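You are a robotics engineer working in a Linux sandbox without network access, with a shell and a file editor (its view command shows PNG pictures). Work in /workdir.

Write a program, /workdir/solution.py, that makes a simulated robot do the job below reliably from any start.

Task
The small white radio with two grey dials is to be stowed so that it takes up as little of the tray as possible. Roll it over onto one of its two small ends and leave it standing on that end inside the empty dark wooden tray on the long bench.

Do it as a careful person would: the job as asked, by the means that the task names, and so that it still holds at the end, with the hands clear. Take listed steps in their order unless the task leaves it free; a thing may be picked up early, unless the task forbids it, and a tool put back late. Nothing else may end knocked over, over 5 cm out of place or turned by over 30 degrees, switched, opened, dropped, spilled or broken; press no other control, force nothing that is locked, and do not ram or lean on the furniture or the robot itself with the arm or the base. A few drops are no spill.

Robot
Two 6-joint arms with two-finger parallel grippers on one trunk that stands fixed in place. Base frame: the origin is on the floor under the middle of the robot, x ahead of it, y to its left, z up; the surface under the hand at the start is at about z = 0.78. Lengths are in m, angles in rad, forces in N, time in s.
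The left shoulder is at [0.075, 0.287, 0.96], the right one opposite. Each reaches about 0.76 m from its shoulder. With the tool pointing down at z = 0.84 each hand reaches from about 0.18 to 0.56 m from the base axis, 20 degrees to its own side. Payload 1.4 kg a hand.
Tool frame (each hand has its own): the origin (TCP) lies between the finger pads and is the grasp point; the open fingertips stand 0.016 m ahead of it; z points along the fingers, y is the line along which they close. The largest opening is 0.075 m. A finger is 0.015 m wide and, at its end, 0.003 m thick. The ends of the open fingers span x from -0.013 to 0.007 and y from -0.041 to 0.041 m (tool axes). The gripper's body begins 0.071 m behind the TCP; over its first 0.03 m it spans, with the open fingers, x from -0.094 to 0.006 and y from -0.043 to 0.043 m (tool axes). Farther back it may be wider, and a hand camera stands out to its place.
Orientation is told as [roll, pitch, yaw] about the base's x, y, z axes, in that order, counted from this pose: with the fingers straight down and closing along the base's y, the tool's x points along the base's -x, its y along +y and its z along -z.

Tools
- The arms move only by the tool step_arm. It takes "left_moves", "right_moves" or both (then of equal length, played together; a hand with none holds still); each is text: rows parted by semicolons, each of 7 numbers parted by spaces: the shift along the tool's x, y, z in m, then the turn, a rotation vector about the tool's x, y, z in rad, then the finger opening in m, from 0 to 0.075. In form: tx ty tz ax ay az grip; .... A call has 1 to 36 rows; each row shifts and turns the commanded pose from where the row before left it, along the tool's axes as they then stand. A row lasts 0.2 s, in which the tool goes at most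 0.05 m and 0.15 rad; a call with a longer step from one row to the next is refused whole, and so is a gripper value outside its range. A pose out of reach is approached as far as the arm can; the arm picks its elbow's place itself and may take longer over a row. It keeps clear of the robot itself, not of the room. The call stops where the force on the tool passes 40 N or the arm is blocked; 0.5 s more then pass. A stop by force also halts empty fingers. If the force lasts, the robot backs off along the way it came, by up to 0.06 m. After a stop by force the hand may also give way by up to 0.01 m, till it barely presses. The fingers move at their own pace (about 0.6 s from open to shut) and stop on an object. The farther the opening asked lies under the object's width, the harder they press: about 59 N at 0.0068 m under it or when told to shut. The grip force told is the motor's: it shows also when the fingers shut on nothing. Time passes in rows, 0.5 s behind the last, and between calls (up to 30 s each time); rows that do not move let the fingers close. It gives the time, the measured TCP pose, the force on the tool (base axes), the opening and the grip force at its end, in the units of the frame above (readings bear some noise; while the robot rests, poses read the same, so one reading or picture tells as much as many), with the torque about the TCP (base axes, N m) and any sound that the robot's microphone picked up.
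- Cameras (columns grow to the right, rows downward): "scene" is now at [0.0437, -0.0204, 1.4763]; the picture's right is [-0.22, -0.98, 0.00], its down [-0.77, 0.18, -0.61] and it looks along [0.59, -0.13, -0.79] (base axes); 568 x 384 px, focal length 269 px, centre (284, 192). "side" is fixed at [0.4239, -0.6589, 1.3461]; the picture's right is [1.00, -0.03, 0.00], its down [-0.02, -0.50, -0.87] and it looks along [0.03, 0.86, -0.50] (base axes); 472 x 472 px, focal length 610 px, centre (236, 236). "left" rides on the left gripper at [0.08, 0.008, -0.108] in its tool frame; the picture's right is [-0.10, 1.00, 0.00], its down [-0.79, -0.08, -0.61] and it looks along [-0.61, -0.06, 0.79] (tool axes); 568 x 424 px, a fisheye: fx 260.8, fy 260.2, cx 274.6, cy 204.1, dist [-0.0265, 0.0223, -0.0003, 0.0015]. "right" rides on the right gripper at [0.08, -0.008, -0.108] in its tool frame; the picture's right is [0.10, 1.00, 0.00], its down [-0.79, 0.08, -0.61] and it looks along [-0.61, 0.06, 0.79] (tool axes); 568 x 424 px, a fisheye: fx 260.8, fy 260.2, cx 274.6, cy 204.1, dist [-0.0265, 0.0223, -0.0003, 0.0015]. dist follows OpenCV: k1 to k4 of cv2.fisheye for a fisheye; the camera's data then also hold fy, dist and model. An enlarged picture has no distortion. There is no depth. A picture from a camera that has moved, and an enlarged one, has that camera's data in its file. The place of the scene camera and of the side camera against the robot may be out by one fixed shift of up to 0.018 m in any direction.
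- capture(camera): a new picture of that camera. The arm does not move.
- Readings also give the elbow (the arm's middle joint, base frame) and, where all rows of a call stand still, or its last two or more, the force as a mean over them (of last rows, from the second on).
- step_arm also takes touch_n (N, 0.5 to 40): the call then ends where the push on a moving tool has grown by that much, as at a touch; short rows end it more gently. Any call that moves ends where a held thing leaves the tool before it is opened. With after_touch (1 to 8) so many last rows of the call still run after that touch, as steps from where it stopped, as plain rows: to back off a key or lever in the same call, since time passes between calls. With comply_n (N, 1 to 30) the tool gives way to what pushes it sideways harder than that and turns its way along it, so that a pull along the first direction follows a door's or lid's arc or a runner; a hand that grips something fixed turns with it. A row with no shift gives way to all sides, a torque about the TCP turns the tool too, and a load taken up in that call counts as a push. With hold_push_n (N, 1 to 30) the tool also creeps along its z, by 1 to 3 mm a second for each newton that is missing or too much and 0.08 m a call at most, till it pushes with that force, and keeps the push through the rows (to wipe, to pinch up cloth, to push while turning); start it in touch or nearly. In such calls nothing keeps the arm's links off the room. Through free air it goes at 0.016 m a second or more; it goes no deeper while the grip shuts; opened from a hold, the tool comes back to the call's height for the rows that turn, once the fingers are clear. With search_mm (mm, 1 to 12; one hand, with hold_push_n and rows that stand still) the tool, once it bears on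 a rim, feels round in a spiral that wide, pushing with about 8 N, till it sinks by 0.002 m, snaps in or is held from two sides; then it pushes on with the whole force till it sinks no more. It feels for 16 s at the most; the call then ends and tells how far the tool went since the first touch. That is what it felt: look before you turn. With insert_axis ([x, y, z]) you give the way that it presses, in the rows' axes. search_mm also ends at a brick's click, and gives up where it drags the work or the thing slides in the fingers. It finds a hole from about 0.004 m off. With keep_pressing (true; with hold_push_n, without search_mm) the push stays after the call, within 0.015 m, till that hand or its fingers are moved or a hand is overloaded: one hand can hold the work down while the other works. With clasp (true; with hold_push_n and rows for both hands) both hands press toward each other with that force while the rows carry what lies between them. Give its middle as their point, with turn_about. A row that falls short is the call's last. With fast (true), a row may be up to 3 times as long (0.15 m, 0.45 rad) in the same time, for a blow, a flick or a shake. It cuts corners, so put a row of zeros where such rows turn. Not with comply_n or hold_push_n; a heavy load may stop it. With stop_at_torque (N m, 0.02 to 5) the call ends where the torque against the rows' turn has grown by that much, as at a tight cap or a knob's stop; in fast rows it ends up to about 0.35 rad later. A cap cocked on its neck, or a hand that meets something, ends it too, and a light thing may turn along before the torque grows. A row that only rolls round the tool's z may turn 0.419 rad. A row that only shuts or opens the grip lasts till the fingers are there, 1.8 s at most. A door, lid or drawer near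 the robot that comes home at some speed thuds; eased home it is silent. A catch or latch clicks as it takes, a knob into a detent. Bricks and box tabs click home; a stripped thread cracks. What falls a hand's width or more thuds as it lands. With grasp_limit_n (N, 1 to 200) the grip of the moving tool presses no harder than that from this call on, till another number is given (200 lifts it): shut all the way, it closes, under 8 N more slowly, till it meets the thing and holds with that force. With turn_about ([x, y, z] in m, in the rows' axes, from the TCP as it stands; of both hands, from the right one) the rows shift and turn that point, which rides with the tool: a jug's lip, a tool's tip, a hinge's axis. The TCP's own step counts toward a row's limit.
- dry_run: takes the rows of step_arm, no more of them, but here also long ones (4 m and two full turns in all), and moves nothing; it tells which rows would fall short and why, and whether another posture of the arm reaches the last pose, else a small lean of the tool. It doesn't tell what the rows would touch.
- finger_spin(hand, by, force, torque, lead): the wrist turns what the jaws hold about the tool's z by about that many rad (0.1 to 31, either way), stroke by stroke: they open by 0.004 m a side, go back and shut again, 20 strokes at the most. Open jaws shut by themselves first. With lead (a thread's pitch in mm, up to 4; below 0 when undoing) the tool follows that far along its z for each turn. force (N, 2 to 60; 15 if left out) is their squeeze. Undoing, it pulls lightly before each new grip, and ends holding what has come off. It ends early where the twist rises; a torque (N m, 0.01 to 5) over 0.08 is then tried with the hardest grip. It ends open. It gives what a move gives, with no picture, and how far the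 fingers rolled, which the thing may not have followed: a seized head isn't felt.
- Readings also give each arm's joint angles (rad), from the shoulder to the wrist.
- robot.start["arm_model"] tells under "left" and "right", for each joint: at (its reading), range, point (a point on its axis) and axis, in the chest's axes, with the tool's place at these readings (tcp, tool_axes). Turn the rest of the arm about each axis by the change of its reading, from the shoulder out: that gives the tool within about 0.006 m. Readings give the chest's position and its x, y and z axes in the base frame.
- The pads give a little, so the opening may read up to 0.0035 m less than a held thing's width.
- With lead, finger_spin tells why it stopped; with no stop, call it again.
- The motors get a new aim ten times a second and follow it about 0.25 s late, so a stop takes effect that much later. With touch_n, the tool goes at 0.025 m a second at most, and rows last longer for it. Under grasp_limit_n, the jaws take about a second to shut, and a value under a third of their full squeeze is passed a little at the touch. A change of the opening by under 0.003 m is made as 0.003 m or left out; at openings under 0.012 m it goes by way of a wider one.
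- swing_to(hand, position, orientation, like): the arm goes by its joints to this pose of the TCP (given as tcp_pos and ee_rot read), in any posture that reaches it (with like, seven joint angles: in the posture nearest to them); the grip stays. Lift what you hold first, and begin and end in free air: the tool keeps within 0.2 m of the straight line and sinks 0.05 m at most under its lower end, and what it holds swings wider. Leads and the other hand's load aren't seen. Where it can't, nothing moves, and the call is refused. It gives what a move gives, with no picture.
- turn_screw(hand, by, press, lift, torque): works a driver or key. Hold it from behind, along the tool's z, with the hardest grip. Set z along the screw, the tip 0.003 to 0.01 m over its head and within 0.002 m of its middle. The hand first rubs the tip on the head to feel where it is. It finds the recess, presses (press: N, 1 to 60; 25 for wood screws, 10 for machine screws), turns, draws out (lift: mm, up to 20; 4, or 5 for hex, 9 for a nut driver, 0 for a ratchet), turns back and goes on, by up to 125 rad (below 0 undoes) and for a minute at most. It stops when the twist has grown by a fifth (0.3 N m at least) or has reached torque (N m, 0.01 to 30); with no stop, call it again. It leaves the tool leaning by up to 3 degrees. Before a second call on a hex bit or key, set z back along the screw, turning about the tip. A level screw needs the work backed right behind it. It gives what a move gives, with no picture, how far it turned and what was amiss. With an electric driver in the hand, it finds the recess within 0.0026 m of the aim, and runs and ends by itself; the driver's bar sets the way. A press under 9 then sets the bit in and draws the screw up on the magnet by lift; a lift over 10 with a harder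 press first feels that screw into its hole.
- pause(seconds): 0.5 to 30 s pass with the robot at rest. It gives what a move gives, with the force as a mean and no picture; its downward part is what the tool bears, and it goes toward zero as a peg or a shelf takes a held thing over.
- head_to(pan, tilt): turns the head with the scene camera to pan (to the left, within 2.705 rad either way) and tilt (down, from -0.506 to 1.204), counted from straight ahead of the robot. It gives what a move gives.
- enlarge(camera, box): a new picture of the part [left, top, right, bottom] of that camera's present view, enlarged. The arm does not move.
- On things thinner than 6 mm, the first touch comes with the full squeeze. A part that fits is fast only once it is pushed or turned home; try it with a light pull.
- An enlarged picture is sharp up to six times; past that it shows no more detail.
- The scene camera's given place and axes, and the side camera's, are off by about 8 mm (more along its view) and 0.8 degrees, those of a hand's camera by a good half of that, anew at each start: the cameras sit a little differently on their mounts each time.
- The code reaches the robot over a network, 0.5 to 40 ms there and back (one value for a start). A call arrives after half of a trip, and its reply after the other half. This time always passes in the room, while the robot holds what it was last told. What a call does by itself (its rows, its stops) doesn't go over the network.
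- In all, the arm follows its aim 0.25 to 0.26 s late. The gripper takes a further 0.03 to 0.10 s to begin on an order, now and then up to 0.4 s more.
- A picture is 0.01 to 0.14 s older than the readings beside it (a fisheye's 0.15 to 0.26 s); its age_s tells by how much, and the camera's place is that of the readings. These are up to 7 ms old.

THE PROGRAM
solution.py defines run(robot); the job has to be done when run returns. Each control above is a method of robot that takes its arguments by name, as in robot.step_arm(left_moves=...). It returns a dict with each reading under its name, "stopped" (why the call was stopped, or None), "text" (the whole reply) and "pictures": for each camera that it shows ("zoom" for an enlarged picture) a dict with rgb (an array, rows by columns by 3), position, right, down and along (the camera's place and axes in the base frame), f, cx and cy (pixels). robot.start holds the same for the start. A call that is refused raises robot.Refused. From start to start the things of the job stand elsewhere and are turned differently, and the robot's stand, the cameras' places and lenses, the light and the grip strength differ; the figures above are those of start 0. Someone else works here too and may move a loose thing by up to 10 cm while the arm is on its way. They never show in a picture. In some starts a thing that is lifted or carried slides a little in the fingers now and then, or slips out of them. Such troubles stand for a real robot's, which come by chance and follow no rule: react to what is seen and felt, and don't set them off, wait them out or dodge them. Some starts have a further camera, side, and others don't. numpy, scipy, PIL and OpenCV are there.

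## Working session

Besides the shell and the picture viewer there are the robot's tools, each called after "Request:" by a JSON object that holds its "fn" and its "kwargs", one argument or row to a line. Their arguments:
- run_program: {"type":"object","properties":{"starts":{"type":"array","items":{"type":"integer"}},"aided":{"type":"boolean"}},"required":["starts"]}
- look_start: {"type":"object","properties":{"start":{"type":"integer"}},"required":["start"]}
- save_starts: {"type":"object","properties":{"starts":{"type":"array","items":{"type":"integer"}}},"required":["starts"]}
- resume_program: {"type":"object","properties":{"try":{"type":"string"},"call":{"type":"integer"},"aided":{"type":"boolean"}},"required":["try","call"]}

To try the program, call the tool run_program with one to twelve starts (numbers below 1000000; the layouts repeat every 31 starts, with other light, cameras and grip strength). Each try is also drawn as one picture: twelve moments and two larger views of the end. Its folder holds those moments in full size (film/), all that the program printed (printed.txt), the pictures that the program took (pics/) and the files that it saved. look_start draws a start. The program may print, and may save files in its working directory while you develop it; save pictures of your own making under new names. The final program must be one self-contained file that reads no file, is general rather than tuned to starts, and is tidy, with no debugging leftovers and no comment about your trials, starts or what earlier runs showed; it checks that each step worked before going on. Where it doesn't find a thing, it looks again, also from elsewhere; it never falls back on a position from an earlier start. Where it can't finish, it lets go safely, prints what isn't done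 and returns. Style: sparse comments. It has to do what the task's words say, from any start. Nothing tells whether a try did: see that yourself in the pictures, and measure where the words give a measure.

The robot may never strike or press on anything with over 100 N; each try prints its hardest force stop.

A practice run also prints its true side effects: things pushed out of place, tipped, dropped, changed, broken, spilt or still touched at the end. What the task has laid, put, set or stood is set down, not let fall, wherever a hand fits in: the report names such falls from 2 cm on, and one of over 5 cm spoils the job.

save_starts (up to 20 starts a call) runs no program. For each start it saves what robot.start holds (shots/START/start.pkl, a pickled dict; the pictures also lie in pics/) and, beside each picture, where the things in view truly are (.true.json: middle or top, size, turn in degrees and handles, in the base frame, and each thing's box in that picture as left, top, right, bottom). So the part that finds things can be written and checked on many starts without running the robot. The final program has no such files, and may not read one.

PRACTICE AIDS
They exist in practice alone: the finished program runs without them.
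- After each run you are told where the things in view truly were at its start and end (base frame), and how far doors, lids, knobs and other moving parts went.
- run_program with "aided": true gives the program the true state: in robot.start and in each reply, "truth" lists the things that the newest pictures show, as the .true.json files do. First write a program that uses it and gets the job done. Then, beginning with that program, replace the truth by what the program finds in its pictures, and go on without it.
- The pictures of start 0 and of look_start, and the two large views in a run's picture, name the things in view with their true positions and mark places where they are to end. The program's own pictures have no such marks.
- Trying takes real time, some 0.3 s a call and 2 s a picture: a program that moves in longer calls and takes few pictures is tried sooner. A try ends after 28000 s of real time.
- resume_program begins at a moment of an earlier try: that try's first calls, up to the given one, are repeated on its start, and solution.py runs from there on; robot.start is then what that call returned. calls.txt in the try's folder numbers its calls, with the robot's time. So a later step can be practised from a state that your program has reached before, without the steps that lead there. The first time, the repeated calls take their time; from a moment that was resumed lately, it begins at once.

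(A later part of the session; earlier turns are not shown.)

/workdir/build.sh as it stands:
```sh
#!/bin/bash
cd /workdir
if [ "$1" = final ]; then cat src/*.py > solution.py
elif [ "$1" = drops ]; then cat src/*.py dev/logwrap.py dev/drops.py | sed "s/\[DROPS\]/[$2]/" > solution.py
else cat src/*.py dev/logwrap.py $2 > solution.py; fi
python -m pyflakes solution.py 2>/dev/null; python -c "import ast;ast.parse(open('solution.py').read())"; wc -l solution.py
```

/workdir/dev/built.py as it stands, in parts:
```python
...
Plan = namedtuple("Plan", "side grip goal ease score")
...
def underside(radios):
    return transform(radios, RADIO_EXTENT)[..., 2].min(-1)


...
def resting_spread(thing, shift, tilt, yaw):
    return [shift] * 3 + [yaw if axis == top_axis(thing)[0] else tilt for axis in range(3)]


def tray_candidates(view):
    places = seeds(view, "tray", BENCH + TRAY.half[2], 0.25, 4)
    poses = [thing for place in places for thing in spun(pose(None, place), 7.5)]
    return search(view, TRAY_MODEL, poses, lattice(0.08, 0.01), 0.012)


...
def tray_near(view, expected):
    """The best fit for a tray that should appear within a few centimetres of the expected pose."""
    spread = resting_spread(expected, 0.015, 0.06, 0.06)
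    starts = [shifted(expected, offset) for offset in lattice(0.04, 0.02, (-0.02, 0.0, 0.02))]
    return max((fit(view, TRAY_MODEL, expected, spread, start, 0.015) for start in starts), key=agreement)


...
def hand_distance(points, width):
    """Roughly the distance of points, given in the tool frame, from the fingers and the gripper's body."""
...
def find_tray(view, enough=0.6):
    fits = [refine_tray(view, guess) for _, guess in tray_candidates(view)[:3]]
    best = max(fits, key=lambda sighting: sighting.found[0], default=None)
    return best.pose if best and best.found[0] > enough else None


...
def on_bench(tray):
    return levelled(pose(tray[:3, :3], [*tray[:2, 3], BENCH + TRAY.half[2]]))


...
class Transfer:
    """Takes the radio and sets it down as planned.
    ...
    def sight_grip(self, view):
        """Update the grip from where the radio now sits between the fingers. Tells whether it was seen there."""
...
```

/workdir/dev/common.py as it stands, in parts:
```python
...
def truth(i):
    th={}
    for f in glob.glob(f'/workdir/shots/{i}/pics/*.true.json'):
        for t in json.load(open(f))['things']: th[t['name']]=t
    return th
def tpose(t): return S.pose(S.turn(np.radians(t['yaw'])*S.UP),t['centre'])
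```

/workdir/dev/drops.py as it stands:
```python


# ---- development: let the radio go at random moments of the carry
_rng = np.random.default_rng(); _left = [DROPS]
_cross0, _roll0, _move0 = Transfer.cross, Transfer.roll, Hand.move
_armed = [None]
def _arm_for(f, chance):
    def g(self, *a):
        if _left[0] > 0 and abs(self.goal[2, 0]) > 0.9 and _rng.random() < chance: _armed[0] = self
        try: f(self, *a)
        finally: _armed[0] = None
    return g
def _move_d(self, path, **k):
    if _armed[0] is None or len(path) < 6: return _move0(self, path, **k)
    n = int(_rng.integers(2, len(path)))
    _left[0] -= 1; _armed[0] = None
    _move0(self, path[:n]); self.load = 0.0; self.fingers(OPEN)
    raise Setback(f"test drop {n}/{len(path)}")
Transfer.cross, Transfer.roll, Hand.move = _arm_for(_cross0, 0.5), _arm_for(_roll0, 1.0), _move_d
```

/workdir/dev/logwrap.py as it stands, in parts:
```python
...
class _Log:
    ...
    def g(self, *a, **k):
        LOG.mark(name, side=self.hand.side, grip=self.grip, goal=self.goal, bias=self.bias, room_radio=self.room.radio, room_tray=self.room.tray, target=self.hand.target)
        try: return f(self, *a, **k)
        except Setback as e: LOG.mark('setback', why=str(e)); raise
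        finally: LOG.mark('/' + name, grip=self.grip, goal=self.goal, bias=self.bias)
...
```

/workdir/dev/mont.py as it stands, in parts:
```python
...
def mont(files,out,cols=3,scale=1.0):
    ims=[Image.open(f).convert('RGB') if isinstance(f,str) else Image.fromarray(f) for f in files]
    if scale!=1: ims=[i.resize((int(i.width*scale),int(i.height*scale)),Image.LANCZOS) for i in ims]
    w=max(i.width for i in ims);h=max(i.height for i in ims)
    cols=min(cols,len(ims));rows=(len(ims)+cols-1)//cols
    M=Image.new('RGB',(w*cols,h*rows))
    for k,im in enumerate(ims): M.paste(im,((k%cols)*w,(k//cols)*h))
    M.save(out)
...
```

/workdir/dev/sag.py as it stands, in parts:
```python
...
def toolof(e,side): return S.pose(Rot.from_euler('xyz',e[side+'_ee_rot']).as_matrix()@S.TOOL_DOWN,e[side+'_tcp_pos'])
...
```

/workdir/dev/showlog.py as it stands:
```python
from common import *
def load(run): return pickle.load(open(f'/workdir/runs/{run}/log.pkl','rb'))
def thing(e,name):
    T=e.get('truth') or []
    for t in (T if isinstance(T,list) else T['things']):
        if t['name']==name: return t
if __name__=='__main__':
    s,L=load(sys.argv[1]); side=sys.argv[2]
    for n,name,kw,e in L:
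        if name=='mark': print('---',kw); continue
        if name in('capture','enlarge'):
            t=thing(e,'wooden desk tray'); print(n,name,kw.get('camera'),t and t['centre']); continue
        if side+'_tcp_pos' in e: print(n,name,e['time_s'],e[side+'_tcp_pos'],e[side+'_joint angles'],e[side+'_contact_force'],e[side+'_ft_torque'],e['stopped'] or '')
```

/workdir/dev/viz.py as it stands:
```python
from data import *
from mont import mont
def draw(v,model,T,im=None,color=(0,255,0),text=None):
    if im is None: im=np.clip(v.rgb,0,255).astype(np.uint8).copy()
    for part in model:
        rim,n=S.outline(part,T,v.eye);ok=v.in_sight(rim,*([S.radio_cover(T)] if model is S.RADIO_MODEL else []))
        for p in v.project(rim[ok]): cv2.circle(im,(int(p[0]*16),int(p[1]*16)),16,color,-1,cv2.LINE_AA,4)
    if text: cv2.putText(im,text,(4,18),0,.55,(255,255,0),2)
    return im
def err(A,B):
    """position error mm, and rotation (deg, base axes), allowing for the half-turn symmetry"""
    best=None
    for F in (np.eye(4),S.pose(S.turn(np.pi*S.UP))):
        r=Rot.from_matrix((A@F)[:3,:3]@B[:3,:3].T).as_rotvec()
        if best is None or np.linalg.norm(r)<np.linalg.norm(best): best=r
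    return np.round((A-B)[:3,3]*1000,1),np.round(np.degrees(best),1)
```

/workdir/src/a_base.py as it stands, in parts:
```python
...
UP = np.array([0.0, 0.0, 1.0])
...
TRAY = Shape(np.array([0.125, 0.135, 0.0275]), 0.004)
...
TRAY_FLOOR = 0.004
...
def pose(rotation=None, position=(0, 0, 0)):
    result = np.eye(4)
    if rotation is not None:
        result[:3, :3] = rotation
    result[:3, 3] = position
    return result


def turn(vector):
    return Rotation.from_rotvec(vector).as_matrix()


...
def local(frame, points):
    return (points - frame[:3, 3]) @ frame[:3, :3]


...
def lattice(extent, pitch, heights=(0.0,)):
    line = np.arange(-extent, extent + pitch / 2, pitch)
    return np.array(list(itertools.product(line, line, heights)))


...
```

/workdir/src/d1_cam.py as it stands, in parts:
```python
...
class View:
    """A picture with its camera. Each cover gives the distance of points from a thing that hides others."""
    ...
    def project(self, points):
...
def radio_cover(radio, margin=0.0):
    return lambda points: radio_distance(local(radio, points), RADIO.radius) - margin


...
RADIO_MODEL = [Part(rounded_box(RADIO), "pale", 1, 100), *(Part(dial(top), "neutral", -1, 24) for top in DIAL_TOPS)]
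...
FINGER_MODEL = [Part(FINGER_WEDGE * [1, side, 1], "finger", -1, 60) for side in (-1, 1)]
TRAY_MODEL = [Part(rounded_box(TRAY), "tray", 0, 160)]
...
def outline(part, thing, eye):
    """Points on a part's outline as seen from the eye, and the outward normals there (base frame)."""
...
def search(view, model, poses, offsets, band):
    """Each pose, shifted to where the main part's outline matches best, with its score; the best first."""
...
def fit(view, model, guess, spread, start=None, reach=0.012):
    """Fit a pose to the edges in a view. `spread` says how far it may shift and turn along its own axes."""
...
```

Request:
{"fn": "run_program", "kwargs": {
  "starts": [18610,37216,3105],
  "aided": true
}}

```text
start 18610: the program ran to its end; ended at 133 s after 71 calls; force stops 0; side effects: none; picture: runs/034_start18610/film.png
truly, at the start (base frame, m): battery radio middle [0.547, -0.055, 0.815], turned 161.0 degrees; wooden desk tray middle [0.428, 0.194, 0.807], turned 91.0 degrees; battery radio tuning dial middle [0.517, -0.041, 0.858], turned to -0.0 degrees (shut 0.0, open 270.0); battery radio volume dial middle [0.579, -0.063, 0.858], turned to -0.0 degrees (shut 0.0, open 240.0); visitor badge middle [0.51, -0.28, 0.78], turned -87.0 degrees
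truly, at the end (base frame, m): battery radio middle [0.454, 0.244, 0.859], turned -163.0 degrees; wooden desk tray middle [0.428, 0.194, 0.807], turned 91.0 degrees; battery radio tuning dial middle [0.428, 0.209, 0.892], turned to 0.0 degrees (shut 0.0, open 270.0); postal scale tare key middle [0.502, -0.495, 0.81], slid to -0.0 (shut 0.0, open 0.002); battery radio volume dial middle [0.428, 0.209, 0.826], turned to 0.0 degrees (shut 0.0, open 240.0); taxi receipt middle [0.52, 0.38, 0.781], its own corners [[0.48, 0.412, 0.78], [0.475, 0.356, 0.78], [0.56, 0.348, 0.78], [0.565, 0.405, 0.78]], 100% lying open; visitor badge middle [0.51, -0.28, 0.78], turned -87.0 degrees; postal scale middle [0.58, -0.44, 0.799], turned -90.0 degrees; top bench drawer near the plant middle [0.438, 0.33, 0.64], slid to 0.0 (shut 0.0, open 0.39)
truly, parts that move: battery radio tuning dial turns from 0 (shut) to 270 (open) degrees: -0 at the start, -0 to -0 on the way, 0 at the end; battery radio volume dial turns from 0 (shut) to 240 (open) degrees: -0 at the start, -0 to -0 on the way, 0 at the end; top bench drawer near the plant slides from 0 (shut) to 390 (open) mm: 0 at the start, 0 to 0 on the way, 0 at the end; postal scale tare key slides from 0 (shut) to 2 (open) mm: -0 at the start, -0 to -0 on the way, -0 at the end; two-hole punch lever turns from 0 (shut) to 50 (open) degrees: -0 at the start, -0 to -0 on the way, -0 at the end; heavy stapler lever turns from 0 (shut) to 50 (open) degrees: -0 at the start, -0 to -0 on the way, -0 at the end; middle bench drawer near the plant slides from 0 (shut) to 390 (open) mm: 0 at the start, 0 to 0 on the way, 0 at the end
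Setback: the radio is no longer where it was.
Setback: the left arm stopped: stopped in row 9 (left hand): the held thing left the tool; the commanded pose is now the measured one.
Done: the radio stands on its end inside the tray.

start 37216: the program ran to its end; ended at 77 s after 41 calls; force stops 0; side effects: none; picture: runs/034_start37216/film.png
truly, at the start (base frame, m): battery radio middle [0.511, -0.185, 0.815], turned 118.0 degrees; wooden desk tray middle [0.392, 0.102, 0.807], turned 157.0 degrees; battery radio tuning dial middle [0.498, -0.154, 0.858], turned to -0.0 degrees (shut 0.0, open 270.0); battery radio volume dial middle [0.529, -0.213, 0.858], turned to -0.0 degrees (shut 0.0, open 240.0); taxi receipt middle [0.52, 0.33, 0.781], its own corners [[0.48, 0.362, 0.78], [0.475, 0.306, 0.78], [0.56, 0.298, 0.78], [0.565, 0.355, 0.78]], 100% lying open; visitor badge middle [0.51, -0.33, 0.78], turned -87.0 degrees; top bench drawer near the plant middle [0.438, 0.28, 0.64], slid to 0.0 (shut 0.0, open 0.39)
truly, at the end (base frame, m): battery radio middle [0.436, 0.085, 0.859], turned 179.0 degrees; wooden desk tray middle [0.392, 0.102, 0.807], turned 157.0 degrees; postal scale tare key middle [0.502, -0.545, 0.81], slid to -0.0 (shut 0.0, open 0.002); visitor badge middle [0.51, -0.33, 0.78], turned -87.0 degrees; taxi receipt middle [0.52, 0.33, 0.781], its own corners [[0.48, 0.362, 0.78], [0.475, 0.306, 0.78], [0.56, 0.298, 0.78], [0.565, 0.355, 0.78]], 100% lying open; battery radio tuning dial middle [0.394, 0.097, 0.892], turned to 1.0 degrees (shut 0.0, open 270.0); postal scale middle [0.58, -0.49, 0.799], turned -90.0 degrees; battery radio volume dial middle [0.394, 0.097, 0.826], turned to 0.0 degrees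 (shut 0.0, open 240.0); top bench drawer near the plant middle [0.438, 0.28, 0.64], slid to 0.0 (shut 0.0, open 0.39)
truly, parts that move: battery radio tuning dial turns from 0 (shut) to 270 (open) degrees: -0 at the start, -0 to 1.2 on the way, 1 at the end; battery radio volume dial turns from 0 (shut) to 240 (open) degrees: -0 at the start, -0 to -0 on the way, 0 at the end; top bench drawer near the plant slides from 0 (shut) to 390 (open) mm: 0 at the start, 0 to 0 on the way, 0 at the end; postal scale tare key slides from 0 (shut) to 2 (open) mm: -0 at the start, -0 to -0 on the way, -0 at the end; label printer print key slides from 0 (shut) to 2 (open) mm: -0 at the start, -0 to -0 on the way, -0 at the end; heavy stapler lever turns from 0 (shut) to 50 (open) degrees: -0 at the start, -0 to -0 on the way, -0 at the end; middle bench drawer near the plant slides from 0 (shut) to 390 (open) mm: 0 at the start, 0 to 0 on the way, 0 at the end
Done: the radio stands on its end inside the tray.

start 3105: the program ran to its end; ended at 111 s after 66 calls; force stops 0; side effects: none; picture: runs/034_start3105/film.png
truly, at the start (base frame, m): battery radio middle [0.496, -0.02, 0.815], turned -40.0 degrees; wooden desk tray middle [0.45, 0.2, 0.807], turned 90.0 degrees; visitor badge middle [0.51, -0.23, 0.78], turned -87.0 degrees; postal scale tare key middle [0.502, -0.445, 0.81], slid to -0.0 (shut 0.0, open 0.002); postal scale middle [0.58, -0.39, 0.799], turned -90.0 degrees; battery radio volume dial middle [0.469, -0.001, 0.858], turned to -0.0 degrees (shut 0.0, open 240.0); battery radio tuning dial middle [0.519, -0.044, 0.858], turned to -0.0 degrees (shut 0.0, open 270.0); sharpener crank middle [0.68, -0.575, 0.841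], turned to 0.0 degrees (shut 0.0, open 360.0); taxi receipt middle [0.52, 0.43, 0.781], its own corners [[0.48, 0.462, 0.78], [0.475, 0.405, 0.78], [0.56, 0.398, 0.78], [0.565, 0.455, 0.78]], 100% lying open; label printer print key middle [0.838, -0.341, 0.851], slid to -0.0 (shut 0.0, open 0.002)
truly, at the end (base frame, m): battery radio middle [0.446, 0.18, 0.859], turned -76.0 degrees; wooden desk tray middle [0.45, 0.2, 0.807], turned 90.0 degrees; battery radio volume dial middle [0.44, 0.223, 0.892], turned to 0.0 degrees (shut 0.0, open 240.0); postal scale tare key middle [0.502, -0.445, 0.81], slid to -0.0 (shut 0.0, open 0.002); battery radio tuning dial middle [0.44, 0.223, 0.826], turned to 0.0 degrees (shut 0.0, open 270.0); taxi receipt middle [0.52, 0.43, 0.781], its own corners [[0.48, 0.462, 0.78], [0.475, 0.405, 0.78], [0.56, 0.398, 0.78], [0.565, 0.455, 0.78]], 100% lying open; postal scale middle [0.58, -0.39, 0.799], turned -90.0 degrees; visitor badge middle [0.51, -0.23, 0.78], turned -87.0 degrees; top bench drawer near the plant middle [0.438, 0.38, 0.64], slid to 0.0 (shut 0.0, open 0.39)
truly, parts that move: postal scale tare key slides from 0 (shut) to 2 (open) mm: -0 at the start, -0 to -0 on the way, -0 at the end; battery radio volume dial turns from 0 (shut) to 240 (open) degrees: -0 at the start, -0 to -0 on the way, 0 at the end; battery radio tuning dial turns from 0 (shut) to 270 (open) degrees: -0 at the start, -0 to -0 on the way, 0 at the end; sharpener crank turns from 0 (shut) to 360 (open) degrees: 0 at the start, 0 to 0 on the way, 0 at the end; label printer print key slides from 0 (shut) to 2 (open) mm: -0 at the start, -0 to -0 on the way, -0 at the end; top bench drawer near the plant slides from 0 (shut) to 390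 (open) mm: 0 at the start, 0 to 0 on the way, 0 at the end; two-hole punch lever turns from 0 (shut) to 50 (open) degrees: -0 at the start, -0 to -0 on the way, -0 at the end; label printer lid turns from 0 (shut) to 95 (open) degrees: -0 at the start, -0 to -0 on the way, -0 at the end
Setback: the radio is no longer where it was.
Done: the radio stands on its end inside the tray.
```

```bash
cd /workdir; ./build.sh final; cd dev; python rep.py -f 034_start37216; cat > t44.py <<'E'
from sag import *
import glob
for d in sorted(glob.glob('/workdir/runs/*/log.pkl')):
    run=d.split('/')[-2]
    if int(run[:3])<23: continue
    s,L=load(run);prev={};tag=None;out=[]
    for n,name,kw,e in L:
        if name=='mark':
            if kw in('approach','grasp','lift','cross','roll','touch_down','withdraw','survey','put_back'): tag=kw
            continue
        for t in e.get('truth',[]) or []:
            if 'dial' in t.get('name',''):
                if run=='034_start37216' and not prev: print(t)
                v=[x for k,x in t.items() if k in('turned_to','value','angle','turn','at','now')]
                v=v[0] if v else None
                if t['name'] in prev and v is not None and abs(v-prev[t['name']])>.05: out.append((n,tag,t['name'][14:20],v))
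                prev[t['name']]=v
    if out: print(run,out)
E
python t44.py
```

```text
1307 solution.py
== 034_start37216
   4 true radio [0.511, -0.185, 0.815] yaw 118.0 tilt 0 tray [0.392, 0.102]
   5 survey radio [0.515, -0.191, 0.815] up [0. 0. 1.] tray [0.397, 0.096]
   5 plan right lean 25 off 0.01 ease 0.83 goal [0.36, 0.138, 0.859] cam up True
       8 true radio [0.511, -0.185, 0.815] tilt 0 foot 0.78 in tool [0.016, -0.001, 0.127] w 0.075
       8 /sight_radio bias rot [-1.3  1.1  0.2] goal [0.36, 0.138, 0.859]
       10 true radio [0.511, -0.185, 0.815] tilt 0 foot 0.78 in tool [-0.008, 0.004, 0.086] w 0.075
       10 /sight_radio bias rot [-1.2  1.4  0.5] goal [0.36, 0.138, 0.859]
       12 true radio [0.511, -0.185, 0.815] tilt 0 foot 0.78 in tool [-0.012, 0.003, 0.055] w 0.075
       12 /sight_radio bias rot [-1.1  1.2  0.3] goal [0.36, 0.138, 0.859]
       14 true radio [0.511, -0.185, 0.815] tilt 0 foot 0.78 in tool [-0.01, 0.003, 0.0] w 0.075
       14 /sight_radio bias rot [-0.9  1.5  0.1] goal [0.36, 0.138, 0.859]
     14 grasp t 24.8 off [0.001, 0.003]
       19 true radio [0.508, -0.186, 0.922] tilt 1 foot 0.886 in tool [-0.008, -0.0, 0.001] w 0.0598
       19 grip [-0.007, -0.001, 0.007] lean 25
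     19 cross t 31.5 off [0.002, 0.006]
       23 true radio [0.442, 0.079, 0.931] tilt 11 foot 0.888 in tool [-0.007, -0.001, 0.003] w 0.0598
       23 grip [-0.006, -0.001, 0.006] lean 25
       23 /sight_tray bias rot [-1.   0.4  0.4] goal [0.443, 0.077, 0.859]
     23 roll t 37.1 off [0.005, 0.017]
       27 true radio [0.434, 0.08, 0.876] tilt 89 foot 0.801 in tool [-0.019, 0.004, 0.005] w 0.0598
       27 grip [-0.008, -0.001, 0.006] lean 25
       27 /sight_tray bias rot [-1.1 -0.2  0.2] goal [0.443, 0.077, 0.859]
     27 touch_down t 49.9 off [0.002, 0.012]
       33 true radio [0.436, 0.084, 0.859] tilt 89 foot 0.784 in tool [-0.018, 0.004, 0.003] w 0.0598
       33 grip [-0.008, -0.001, 0.006] lean 25
       33 /sight_tray bias rot [-1.1  0.   0. ] goal [0.443, 0.077, 0.859]
     33 withdraw t 58.2 off [0.002, 0.01]
   40 true radio [0.436, 0.085, 0.859] yaw 179.0 tilt 90 tray [0.392, 0.102]
   41 survey radio [0.441, 0.079, 0.859] up [ 1. -0.  0.] tray [0.397, 0.096]
024_start13 [(109, 'approach', 'tuning', 0.6), (111, 'approach', 'tuning', 0.8)]
027_start0 [(17, 'grasp', 'volume', 0.5), (36, 'withdraw', 'volume', 0.0)]
029_start23 [(17, 'grasp', 'volume', 0.1), (36, 'approach', 'volume', -0.0)]
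{'name': 'battery radio tuning dial', 'centre': [0.498, -0.154, 0.858], 'handles': [[0.498, -0.154, 0.859]], 'moves': 'turns', 'axis': [0.0, 0.0, -1.0], 'pivot': [0.498, -0.154, 0.85], 'now': -0.0, 'shut_open': [0.0, 270.0]}
034_start37216 [(15, 'grasp', 'tuning', 1.0), (21, 'cross', 'tuning', 1.1), (29, 'touch_down', 'tuning', 1.2), (34, 'withdraw', 'tuning', 1.0)]
```

```bash
cd /workdir/dev; ls ../runs/034_start37216/pics | grep png | tr '\n' ' '; cat > t45.py <<'E'
from sag import *
import glob
rows=[]
for d in sorted(glob.glob('/workdir/runs/*/log.pkl')):
    run=d.split('/')[-2]
    if int(run[:3])<18: continue
    s,L=load(run);last=s;pend=None
    for n,name,kw,e in L:
        if name=='mark':
            if kw=='grasp': side=e['side'];plan=e['grip'];pend=last;tr=lasttruth
            if kw=='/grasp' and pend is not None:
                T=toolof(pend,side);g=e['grip']
                D0={t['name']:t for t in tr if 'dial' in t['name']};D1={t['name']:t for t in lasttruth if 'dial' in t['name']}
                if D0 and abs(np.round(g[1,1]))==1:
                    k=min(D0,key=lambda k:S.local(T,np.array(D0[k]['centre']))[2])
                    ch=max([abs(D1[k]['now']-D0[k]['now']) for k in D0 if k in D1],default=np.nan)
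                    est=S.local(g,S.DIAL_TOPS);est=est[np.argmin(est[:,2])]
                    rows.append((S.local(T,np.array(D0[k]['centre']))[2],run,n,np.round(S.local(T,np.array(D0[k]['centre']))*1000),np.round(est*1000),round(np.degrees(np.arcsin(abs(plan[0,2])))),round(plan[0,3],3),ch))
                pend=None
            continue
        if 'left_tcp_pos' in e: last=e
        if e.get('truth'): lasttruth=e['truth']
print(len(rows))
for r in sorted(rows,key=lambda r:r[0])[:22]: print(*r[1:])
print([r[1:] for r in rows if r[-1]>.05])
E
python t45.py
```

```text
000_left.png 000_right.png 000_scene.png 000_side.png 005_scene.png 006_zoom.png 010_right.png 012_right.png 015_right.png 017_right.png 023_right.png 028_right.png 033_right.png 041_right.png 050_scene.png 051_zoom.png 85
029_start23 17 [ 19.  -4. -63.] [  7.  -3. -56.] 30 0.0 0.1
027_start23 17 [ 19.  -5. -62.] [  6.  -3. -55.] 30 0.0 0.0
029_start23 40 [ 19.  -5. -62.] [  7.  -3. -55.] 30 0.0 0.0
022_start23 20 [ 19.  -5. -62.] [  7.  -3. -55.] 30 0.0 0.0
018_start23 142 [ 18.  -6. -62.] [  5.  -3. -55.] 30 0.0 0.0
031_start54 16 [ 17.  -5. -58.] [  6.  -3. -58.] 30 0.0 0.0
018_start23 269 [ 11.  -6. -58.] [ -1.  -3. -51.] 30 -0.01 0.0
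018_start23 244 [ 10.  -4. -58.] [ -3.  -3. -50.] 30 -0.01 0.0
018_start23 166 [ 10.  -5. -58.] [ -3.  -3. -50.] 30 -0.01 0.1
018_start23 19 [ 10.  -5. -57.] [ -2.  -3. -50.] 30 -0.01 0.1
028_start1 15 [-17.   2. -56.] [-28.  -3. -53.] 50 -0.01 0.0
030_start32 30 [-23.  -0. -56.] [-27.  -3. -57.] 45 -0.02 0.0
028_start14 15 [-15.   2. -54.] [-24.   3. -49.] 45 0.02 0.0
030_start39 31 [-18.  -3. -54.] [-24.   3. -50.] 45 0.02 0.0
022_start2 19 [ 12.  -3. -54.] [  4.  -3. -57.] 30 0.0 0.0
034_start37216 15 [  2.   4. -53.] [  2.   3. -54.] 25 0.01 1.0
031_start47 15 [ 13.   3. -51.] [  2.   3. -53.] 25 0.01 0.0
024_start0 83 [ -6. -11. -51.] [-12.  -3. -51.] 25 -0.02 0.0
031_start45 15 [-22.   3. -50.] [-26.   3. -47.] 50 0.02 0.0
027_start11 28 [  3.  -3. -50.] [  1.   3. -58.] 30 0.0 0.0
018_start23 66 [ -5.  -3. -50.] [-17.  -3. -43.] 25 -0.03 0.0
031_start46 16 [-14.  -5. -48.] [-29.   3. -42.] 50 0.02 0.0
[('018_start23', 19, array([ 10.,  -5., -57.]), array([ -2.,  -3., -50.]), 30, np.float64(-0.01), 0.1), ('018_start23', 166, array([ 10.,  -5., -58.]), array([ -3.,  -3., -50.]), 30, np.float64(-0.01), 0.1), ('027_start0', 17, array([-11.,  -6., -44.]), array([-15.,  -3., -57.]), 30, np.float64(-0.02), 0.5), ('029_start23', 17, array([ 19.,  -4., -63.]), array([  7.,  -3., -56.]), 30, np.float64(0.0), 0.1), ('034_start37216', 15, array([  2.,   4., -53.]), array([  2.,   3., -54.]), 25, np.float64(0.01), 1.0)]
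```

```bash
cd /workdir/dev; cat mont.py; cat data.py | head -50; python - <<'E'
import cv2
from mont import mont
ims=[cv2.imread(f'/workdir/runs/033_start18610/pics/{n}_left.png')[...,::-1].copy() for n in ('028','033','038','047','061','075')]
mont(ims,'/workdir/pics/a.png',3)
E
cat ../runs/033_start18610/pics/047_left.json
```

```text
import sys
from PIL import Image
def mont(files,out,cols=3,scale=1.0):
    ims=[Image.open(f).convert('RGB') if isinstance(f,str) else Image.fromarray(f) for f in files]
    if scale!=1: ims=[i.resize((int(i.width*scale),int(i.height*scale)),Image.LANCZOS) for i in ims]
    w=max(i.width for i in ims);h=max(i.height for i in ims)
    cols=min(cols,len(ims));rows=(len(ims)+cols-1)//cols
    M=Image.new('RGB',(w*cols,h*rows))
    for k,im in enumerate(ims): M.paste(im,((k%cols)*w,(k//cols)*h))
    M.save(out)
if __name__=='__main__':
    mont(sys.argv[4:],sys.argv[1],int(sys.argv[2]),float(sys.argv[3]))
from sag import *
import cv2,os
def frames(run,pics=True):
    """pictures of a logged run with tag, tool pose and truth"""
    s,L=load(run);files=sorted(f for f in glob.glob(f'/workdir/runs/{run}/pics/*.png') if not os.path.basename(f).startswith('000'))
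    k=0;stack=[];info={};last=s;out=[];radio=None
    for n,name,kw,e in L:
        if name=='mark':
            if kw.startswith('/'): stack and stack.pop()
            elif kw not in('fit','setback','plan'): stack.append(kw)
            info.update(e);continue
        if 'left_tcp_pos' in e: last=e
        for c,p in e['pictures'].items():
            p=dict(p);p['rgb']=cv2.imread(files[k])[...,::-1].copy();k+=1
            tr=thing(e,'wooden desk tray');side=info.get('side')
            out.append(dict(run=run,n=n,tag=stack[-1] if stack else None,cam=kw.get('camera'),key=c,pic=p,radio=true_radio(e),radio_t=thing(e,'battery radio'),tray=tr and tpose(tr),side=side,info=dict(info),grip=info.get('grip'),tool=side and toolof(last,side),reply=last,start=s))
    return out
{"position": [0.3973, 0.1975, 1.0205], "right": [-0.9908, -0.1234, -0.0551], "down": [-0.1153, 0.9846, -0.1309], "along": [0.0705, -0.1234, -0.9899], "f": 260.8, "cx": 274.6, "cy": 204.1, "fy": 260.2, "dist": [-0.0265, 0.0223, -0.0003, 0.0015], "model": "fisheye", "age_s": 0.216}
```

View /workdir/pics/a.png

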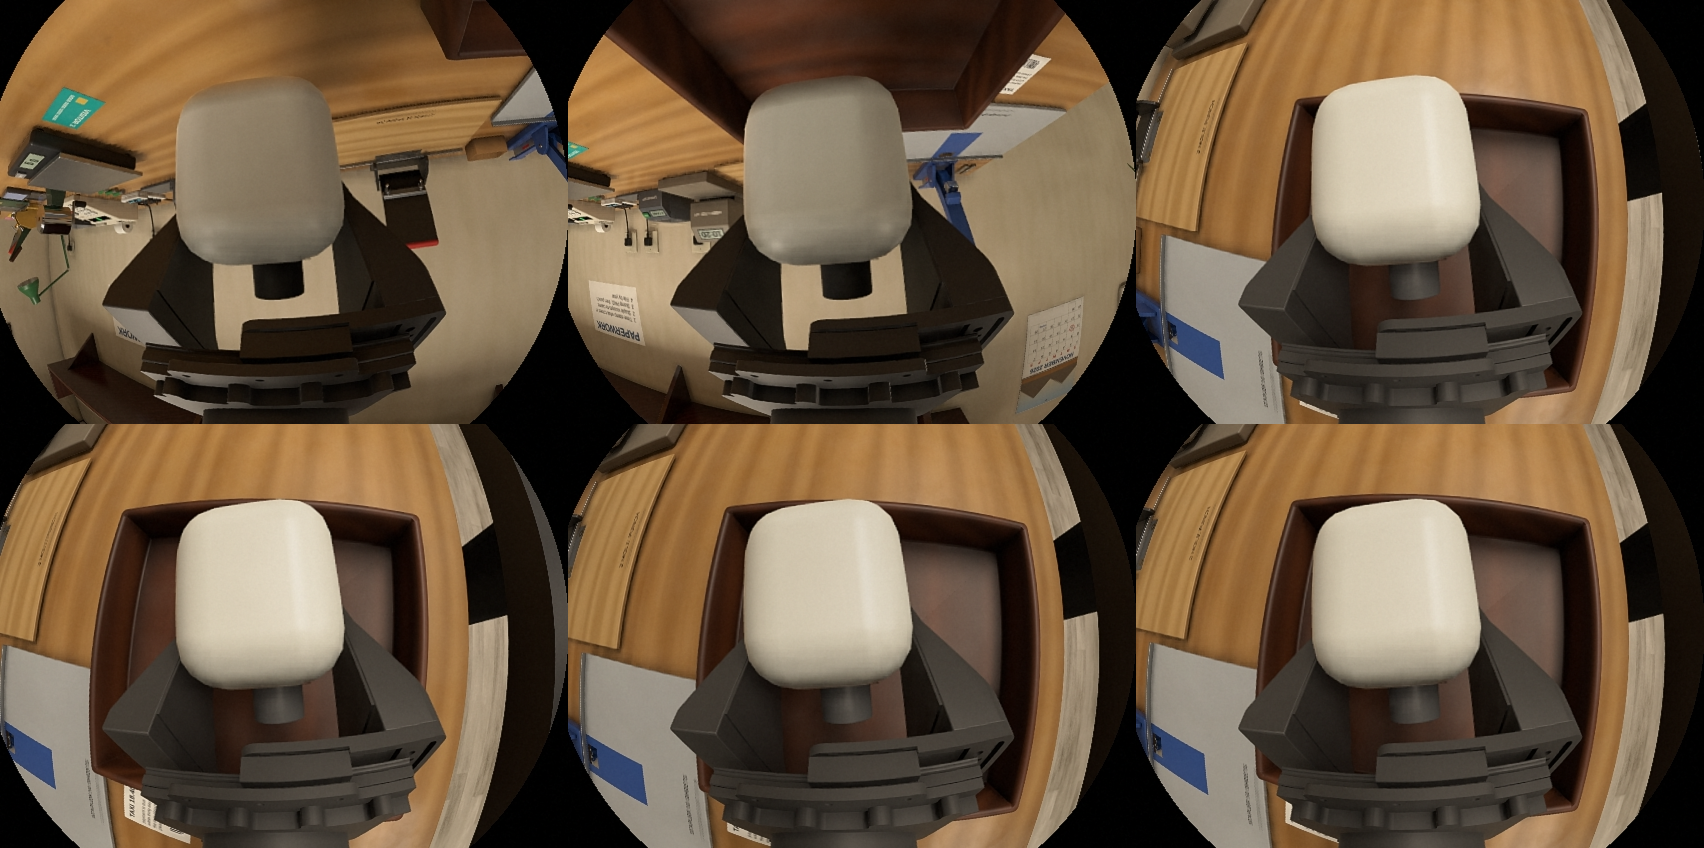

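```bash
cd /workdir/dev; cat > t46.py <<'E'
from viz import *
from S import *
import json
run='033_start18610';s,L=load('034_start18610')
def pic(n): 
    p=json.load(open(f'/workdir/runs/{run}/pics/{n}.json'));p['rgb']=cv2.imread(f'/workdir/runs/{run}/pics/{n}.png')[...,::-1].copy();return p
p0=pic('000_left');t0=toolof(s,'left');mount=np.linalg.inv(t0)@View(p0).pose
fg=fit(View(p0),FINGER_MODEL,t0,[0.005]*3+[1e-4]*3,reach=0.015);print('fingers',local(t0,fg.pose[:3,3]),fg.found);slip=local(t0,fg.pose[:3,3])[1]
tray=on_bench(find_tray(View(pic('006_scene'))));print(tray[:3,3])
grip=[e['grip'] for n,name,kw,e in L if name=='mark' and kw=='/sight_grip'][0];grip=[e['grip'] for n,name,kw,e in L if name=='mark' and kw=='/grasp'][0]
class H: holding=True
T=Transfer(H,None,Plan('left',grip,None,0,0));bias=np.eye(4);ims=[]
for n in ('028','033','038','047','052','061','065','075','079','088','092','102','157','161','165','173','177','186','189','198'):
    p=pic(n+'_left');tool=View(p).pose@np.linalg.inv(mount);H.tool=tool
    v=View(p,lambda q:hand_distance(local(tool,q),.06),correction=-slip*tool[:3,1])
    if n in('028','157'): bias=np.eye(4)
    ok=T.sight_grip(v);held=T.held
    if n in('028','157'): print(n,ok,np.round(np.linalg.inv(T.grip)[:3,3],3));continue
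    im=draw(v,RADIO_MODEL,held,None,(0,255,255))
    v.covers.append(radio_cover(held,.003));sg=tray_near(v,bias@tray);bias=sg.pose@np.linalg.inv(tray)
    rel=np.linalg.inv(sg.pose)@held
    print(n,ok,np.round(np.linalg.inv(T.grip)[:3,3],3),'seen/found',np.round(sg.seen,2),np.round(sg.found,2),'gap mm',round(1000*(underside(rel)+TRAY.half[2]-TRAY_FLOOR),1),'tilt',round(np.degrees(np.arccos(abs(rel[2,0]))),1),'read foot',round(underside(held),3),'bias',np.round(np.degrees(Rot.from_matrix(bias[:3,:3]).as_rotvec()),1),np.round(rel[:2,3],3))
    ims.append(draw(v,TRAY_MODEL,sg.pose,im,text=n))
mont(ims[1:7],'/workdir/pics/a.png',3)
E
python t46.py
```

```text
fingers [ 0.0134 -0.0044 -0.0063] [0.5    0.6086]
[0.439  0.2043 0.8075]
028 True [-0.006 -0.     0.015]
033 True [-0.006 -0.     0.015] seen/found [0.36] [0.36] gap mm 100.4 tilt 88.8 read foot 0.881 bias [-1.7 -0.8  1.7] [0.005 0.014]
038 True [-0.006 -0.     0.015] seen/found [0.43] [0.42] gap mm 23.8 tilt 1.9 read foot 0.81 bias [-0.6  0.4  1.9] [-0.039  0.035]
047 True [-0.006 -0.     0.015] seen/found [0.64] [0.5] gap mm 6.1 tilt 1.4 read foot 0.797 bias [0.2 1.2 1.4] [0.037 0.029]
052 True [-0.007 -0.     0.015] seen/found [0.61] [0.55] gap mm 14.5 tilt 3.9 read foot 0.799 bias [-0.1  1.4  1.4] [0.011 0.014]
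061 True [-0.007  0.     0.015] seen/found [0.49] [0.47] gap mm 12.4 tilt 0.6 read foot 0.797 bias [0.1 1.1 1.4] [-0.044  0.025]
065 True [-0.007  0.001  0.015] seen/found [0.62] [0.5] gap mm 0.9 tilt 5.1 read foot 0.799 bias [-2.4  4.6 -0.8] [0.054 0.035]
075 True [-0.008  0.001  0.014] seen/found [0.73] [0.61] gap mm -14.3 tilt 1.7 read foot 0.796 bias [0.1 1.3 1.3] [-0.014  0.037]
079 True [-0.008  0.001  0.014] seen/found [0.54] [0.47] gap mm 31.6 tilt 3.9 read foot 0.821 bias [0.1 1.3 1.5] [0.026 0.004]
088 True [-0.008  0.001  0.014] seen/found [0.69] [0.57] gap mm -13.9 tilt 1.7 read foot 0.797 bias [0.1 1.2 1.2] [-0.016  0.04 ]
092 True [-0.008  0.001  0.014] seen/found [0.54] [0.46] gap mm 31.2 tilt 4.2 read foot 0.82 bias [0.1 1.3 1.5] [0.024 0.005]
102 True [-0.008  0.001  0.014] seen/found [0.67] [0.55] gap mm -13.3 tilt 1.2 read foot 0.797 bias [0.2 1.2 1.3] [-0.017  0.042]
157 True [-0.008  0.001  0.012]
161 True [-0.008  0.001  0.012] seen/found [0.38] [0.38] gap mm 99.7 tilt 88.4 read foot 0.88 bias [-1.6 -0.7  1.8] [0.006 0.014]
165 True [-0.011  0.001  0.018] seen/found [0.45] [0.44] gap mm 19.9 tilt 2.6 read foot 0.806 bias [-0.5  0.7  1.7] [-0.042  0.036]
173 True [-0.012  0.001  0.018] seen/found [0.66] [0.5] gap mm -13.4 tilt 1.1 read foot 0.797 bias [0.  1.2 1.3] [0.018 0.046]
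177 True [-0.013  0.001  0.02 ] seen/found [0.57] [0.53] gap mm 27.8 tilt 4.4 read foot 0.817 bias [0.1 1.4 1.5] [0.029 0.002]
186 True [-0.013  0.001  0.019] seen/found [0.69] [0.59] gap mm -13.4 tilt 0.8 read foot 0.798 bias [0.1 1.3 1.2] [-0.018  0.04 ]
189 True [-0.013  0.001  0.019] seen/found [0.54] [0.49] gap mm 32.6 tilt 4.3 read foot 0.822 bias [0.3 1.1 1.6] [0.024 0.007]
198 True [-0.013  0.001  0.019] seen/found [0.64] [0.55] gap mm 10.8 tilt 0.9 read foot 0.797 bias [0.2 2.9 0.1] [0.025 0.004]
```

View /workdir/pics/a.png

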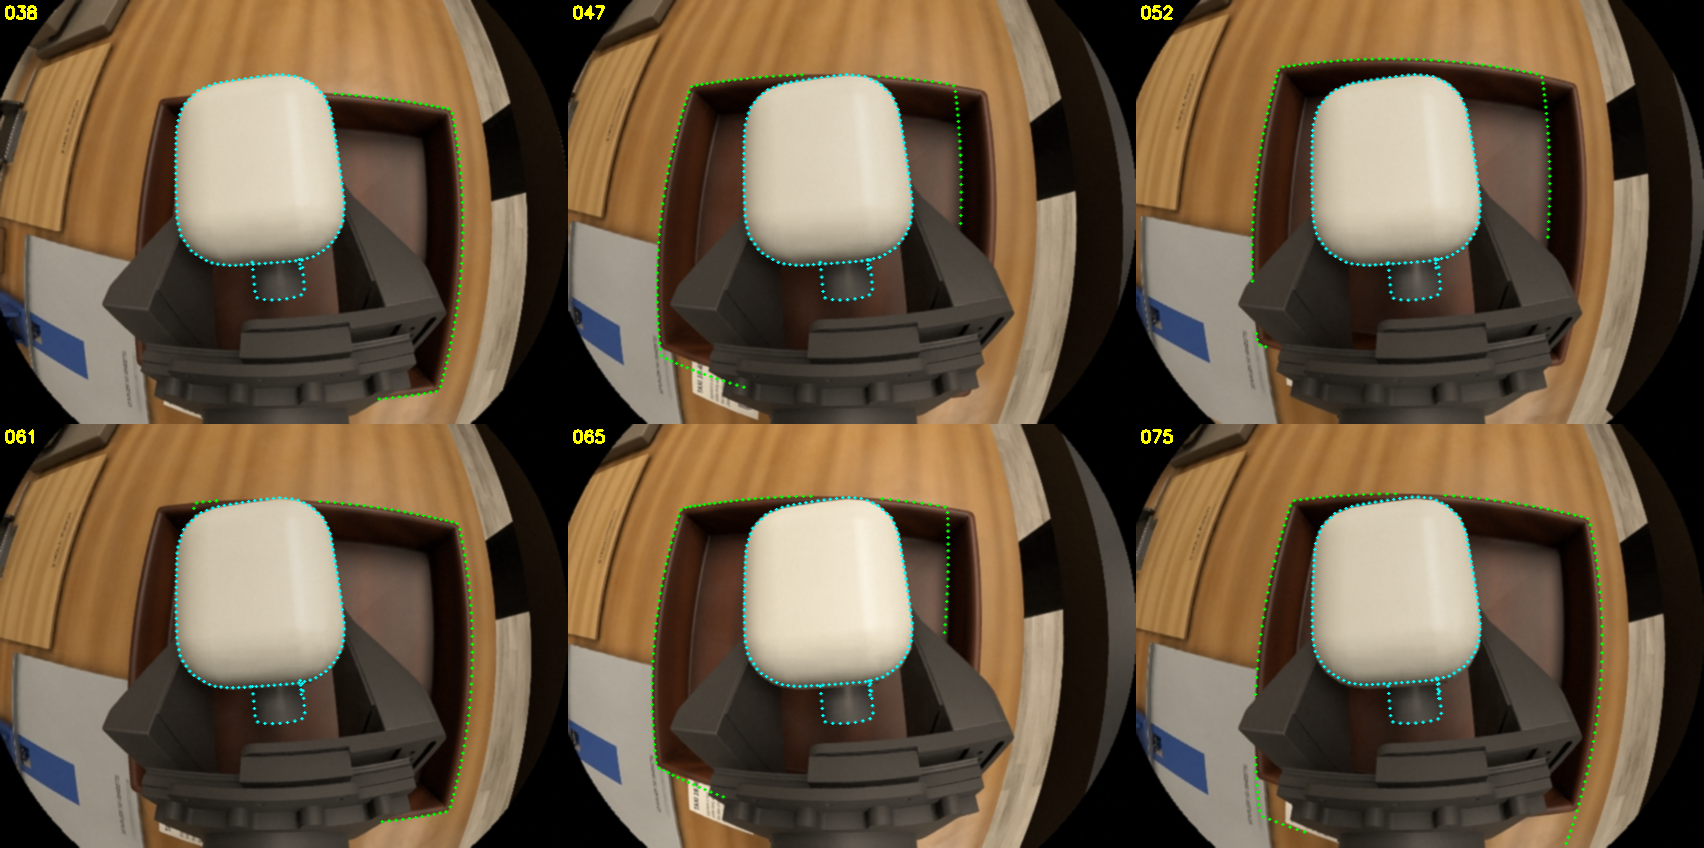

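```bash
cd /workdir/dev; cat > t47.py <<'E'
from viz import *
from S import *
import json,re
from multiprocessing import Pool
def pic(f): 
    p=json.load(open(f[:-4]+'.json'));p['rgb']=cv2.imread(f)[...,::-1].copy();return p
def cases():
    out=[]
    for d in sorted(glob.glob('/workdir/runs/0[123]*_start*')):
        run=d.split('/')[-1]
        if int(run[:3])<17: continue
        fs=sorted(f for f in glob.glob(d+'/pics/*_scene.png') if '/000_' not in f)
        if not fs: continue
        k=int(run.split('start')[1])%31
        out+= [(run,f,k) for f in {fs[0],fs[-1]}]
    return out
def one(c):
    run,f,k=c;v=View(pic(f));T=tpose(truth(k)['wooden desk tray']);fits=[]
    cand=tray_candidates(v)[:3]
    if not cand: return None
    g=min((g for _,g in cand),key=lambda g:np.linalg.norm((g-T)[:3,3]))
    for yaw in (0,np.pi/2):
        thing=search(v,TRAY_MODEL,[g@pose(turn(yaw*UP))],lattice(0.02,0.005),0.008)[0][1]
        fits.append(fit(v,TRAY_MODEL,thing,resting_spread(thing,0.02,0.012,0.1),reach=0.016))
    fits.sort(key=lambda s:-abs(s.pose[:3,0]@T[:3,0]))
    return run,f,float(v.focal[0]),fits,T
if __name__=='__main__':
    with Pool(2) as P: R=[r for r in P.map(one,cases(),4) if r]
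    pickle.dump(R,open('t47.pkl','wb'));print(len(R))
    for run,f,fo,(a,b),T in sorted(R,key=lambda r:r[3][0].found[0]-r[3][1].found[0])[:16]: print(run,f[-13:-10],round(fo),'right %.2f wrong %.2f'%(a.found[0],b.found[0]),np.round((a.pose-T)[:3,3]*1000),np.round((b.pose-T)[:3,3]*1000))
    print(np.percentile([r[3][0].found[0]-r[3][1].found[0] for r in R],[5,25,50,75]),np.percentile([r[2] for r in R],[0,25,50,75,100]))
E
timeout 570 python t47.py
```

```text
186
032_start61 050 263 right 0.64 wrong 0.73 [-48.  -0.   8.] [-41.  -9.  20.]
034_start18610 088 212 right 0.64 wrong 0.70 [19.  1.  5.] [11. 11.  0.]
033_start18610 206 212 right 0.71 wrong 0.75 [19.  0.  4.] [11. 10. -1.]
034_start18610 006 212 right 0.71 wrong 0.75 [19.  1.  4.] [11. 10.  1.]
033_start18610 006 212 right 0.72 wrong 0.75 [19.  1.  4.] [11. 10.  0.]
030_start31 006 212 right 0.74 wrong 0.73 [ 26. -13. -20.] [ 13.  -3. -11.]
033_start24812 062 235 right 0.75 wrong 0.72 [ 4. -5.  6.] [-8.  3. 30.]
033_start24812 005 235 right 0.75 wrong 0.72 [ 4. -5.  6.] [-8.  3. 30.]
030_start31 053 212 right 0.74 wrong 0.67 [ 25. -13. -17.] [ 13.  -3. -11.]
027_start0 053 269 right 0.71 wrong 0.64 [-9. -8. -2.] [ 6.  2. -9.]
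032_start61 005 263 right 0.79 wrong 0.70 [-22.   0.   5.] [-40. -10.  18.]
024_start0 006 269 right 0.78 wrong 0.68 [-9. -8. -2.] [ 6.  2. -9.]
031_start53 052 275 right 0.83 wrong 0.73 [-10.   5.  13.] [ -9.  20. -32.]
026_start0 006 269 right 0.79 wrong 0.68 [-9. -8. -2.] [  6.   2. -10.]
027_start0 006 269 right 0.78 wrong 0.67 [-8. -8. -2.] [ 6.  2. -9.]
024_start0 130 269 right 0.74 wrong 0.61 [-9. -8. -2.] [ 6.  2. -9.]
[0.0759 0.2278 0.2589 0.2987] [211.6 234.8 257.4 275.  293.6]
```

```bash
cd /workdir/dev; cat > t48.py <<'E'
from t47 import *
R=pickle.load(open('t47.pkl','rb'));ims=[];ms=[]
for key in ('033_start18610/pics/006','030_start31/pics/006','032_start61/pics/050','033_start24812/pics/005'):
    run,f,fo,(a,b),T=[r for r in R if key in r[1]][0]
    v=View(pic(f));c=v.project(T[:3,3]).astype(int);K=3
    im=cv2.resize(pic(f)['rgb'][c[1]-65:c[1]+65,c[0]-70:c[0]+70],None,fx=K,fy=K,interpolation=cv2.INTER_CUBIC)
    ms.append(cv2.resize((v.maps['tray']*255).astype(np.uint8)[c[1]-65:c[1]+65,c[0]-70:c[0]+70],None,fx=K,fy=K,interpolation=cv2.INTER_NEAREST))
    for s,col in((a,(0,255,0)),(b,(255,0,255))):
        for p in (v.project(outline(TRAY_MODEL[0],s.pose,v.eye)[0])-(c-[70,65])+.5)*K-.5: cv2.circle(im,(int(p[0]*16),int(p[1]*16)),16,col,-1,cv2.LINE_AA,4)
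    ims.append(im)
mont(ims+ms,'/workdir/pics/a.png',4)
E
python t48.py
```

```text
(no output)
```

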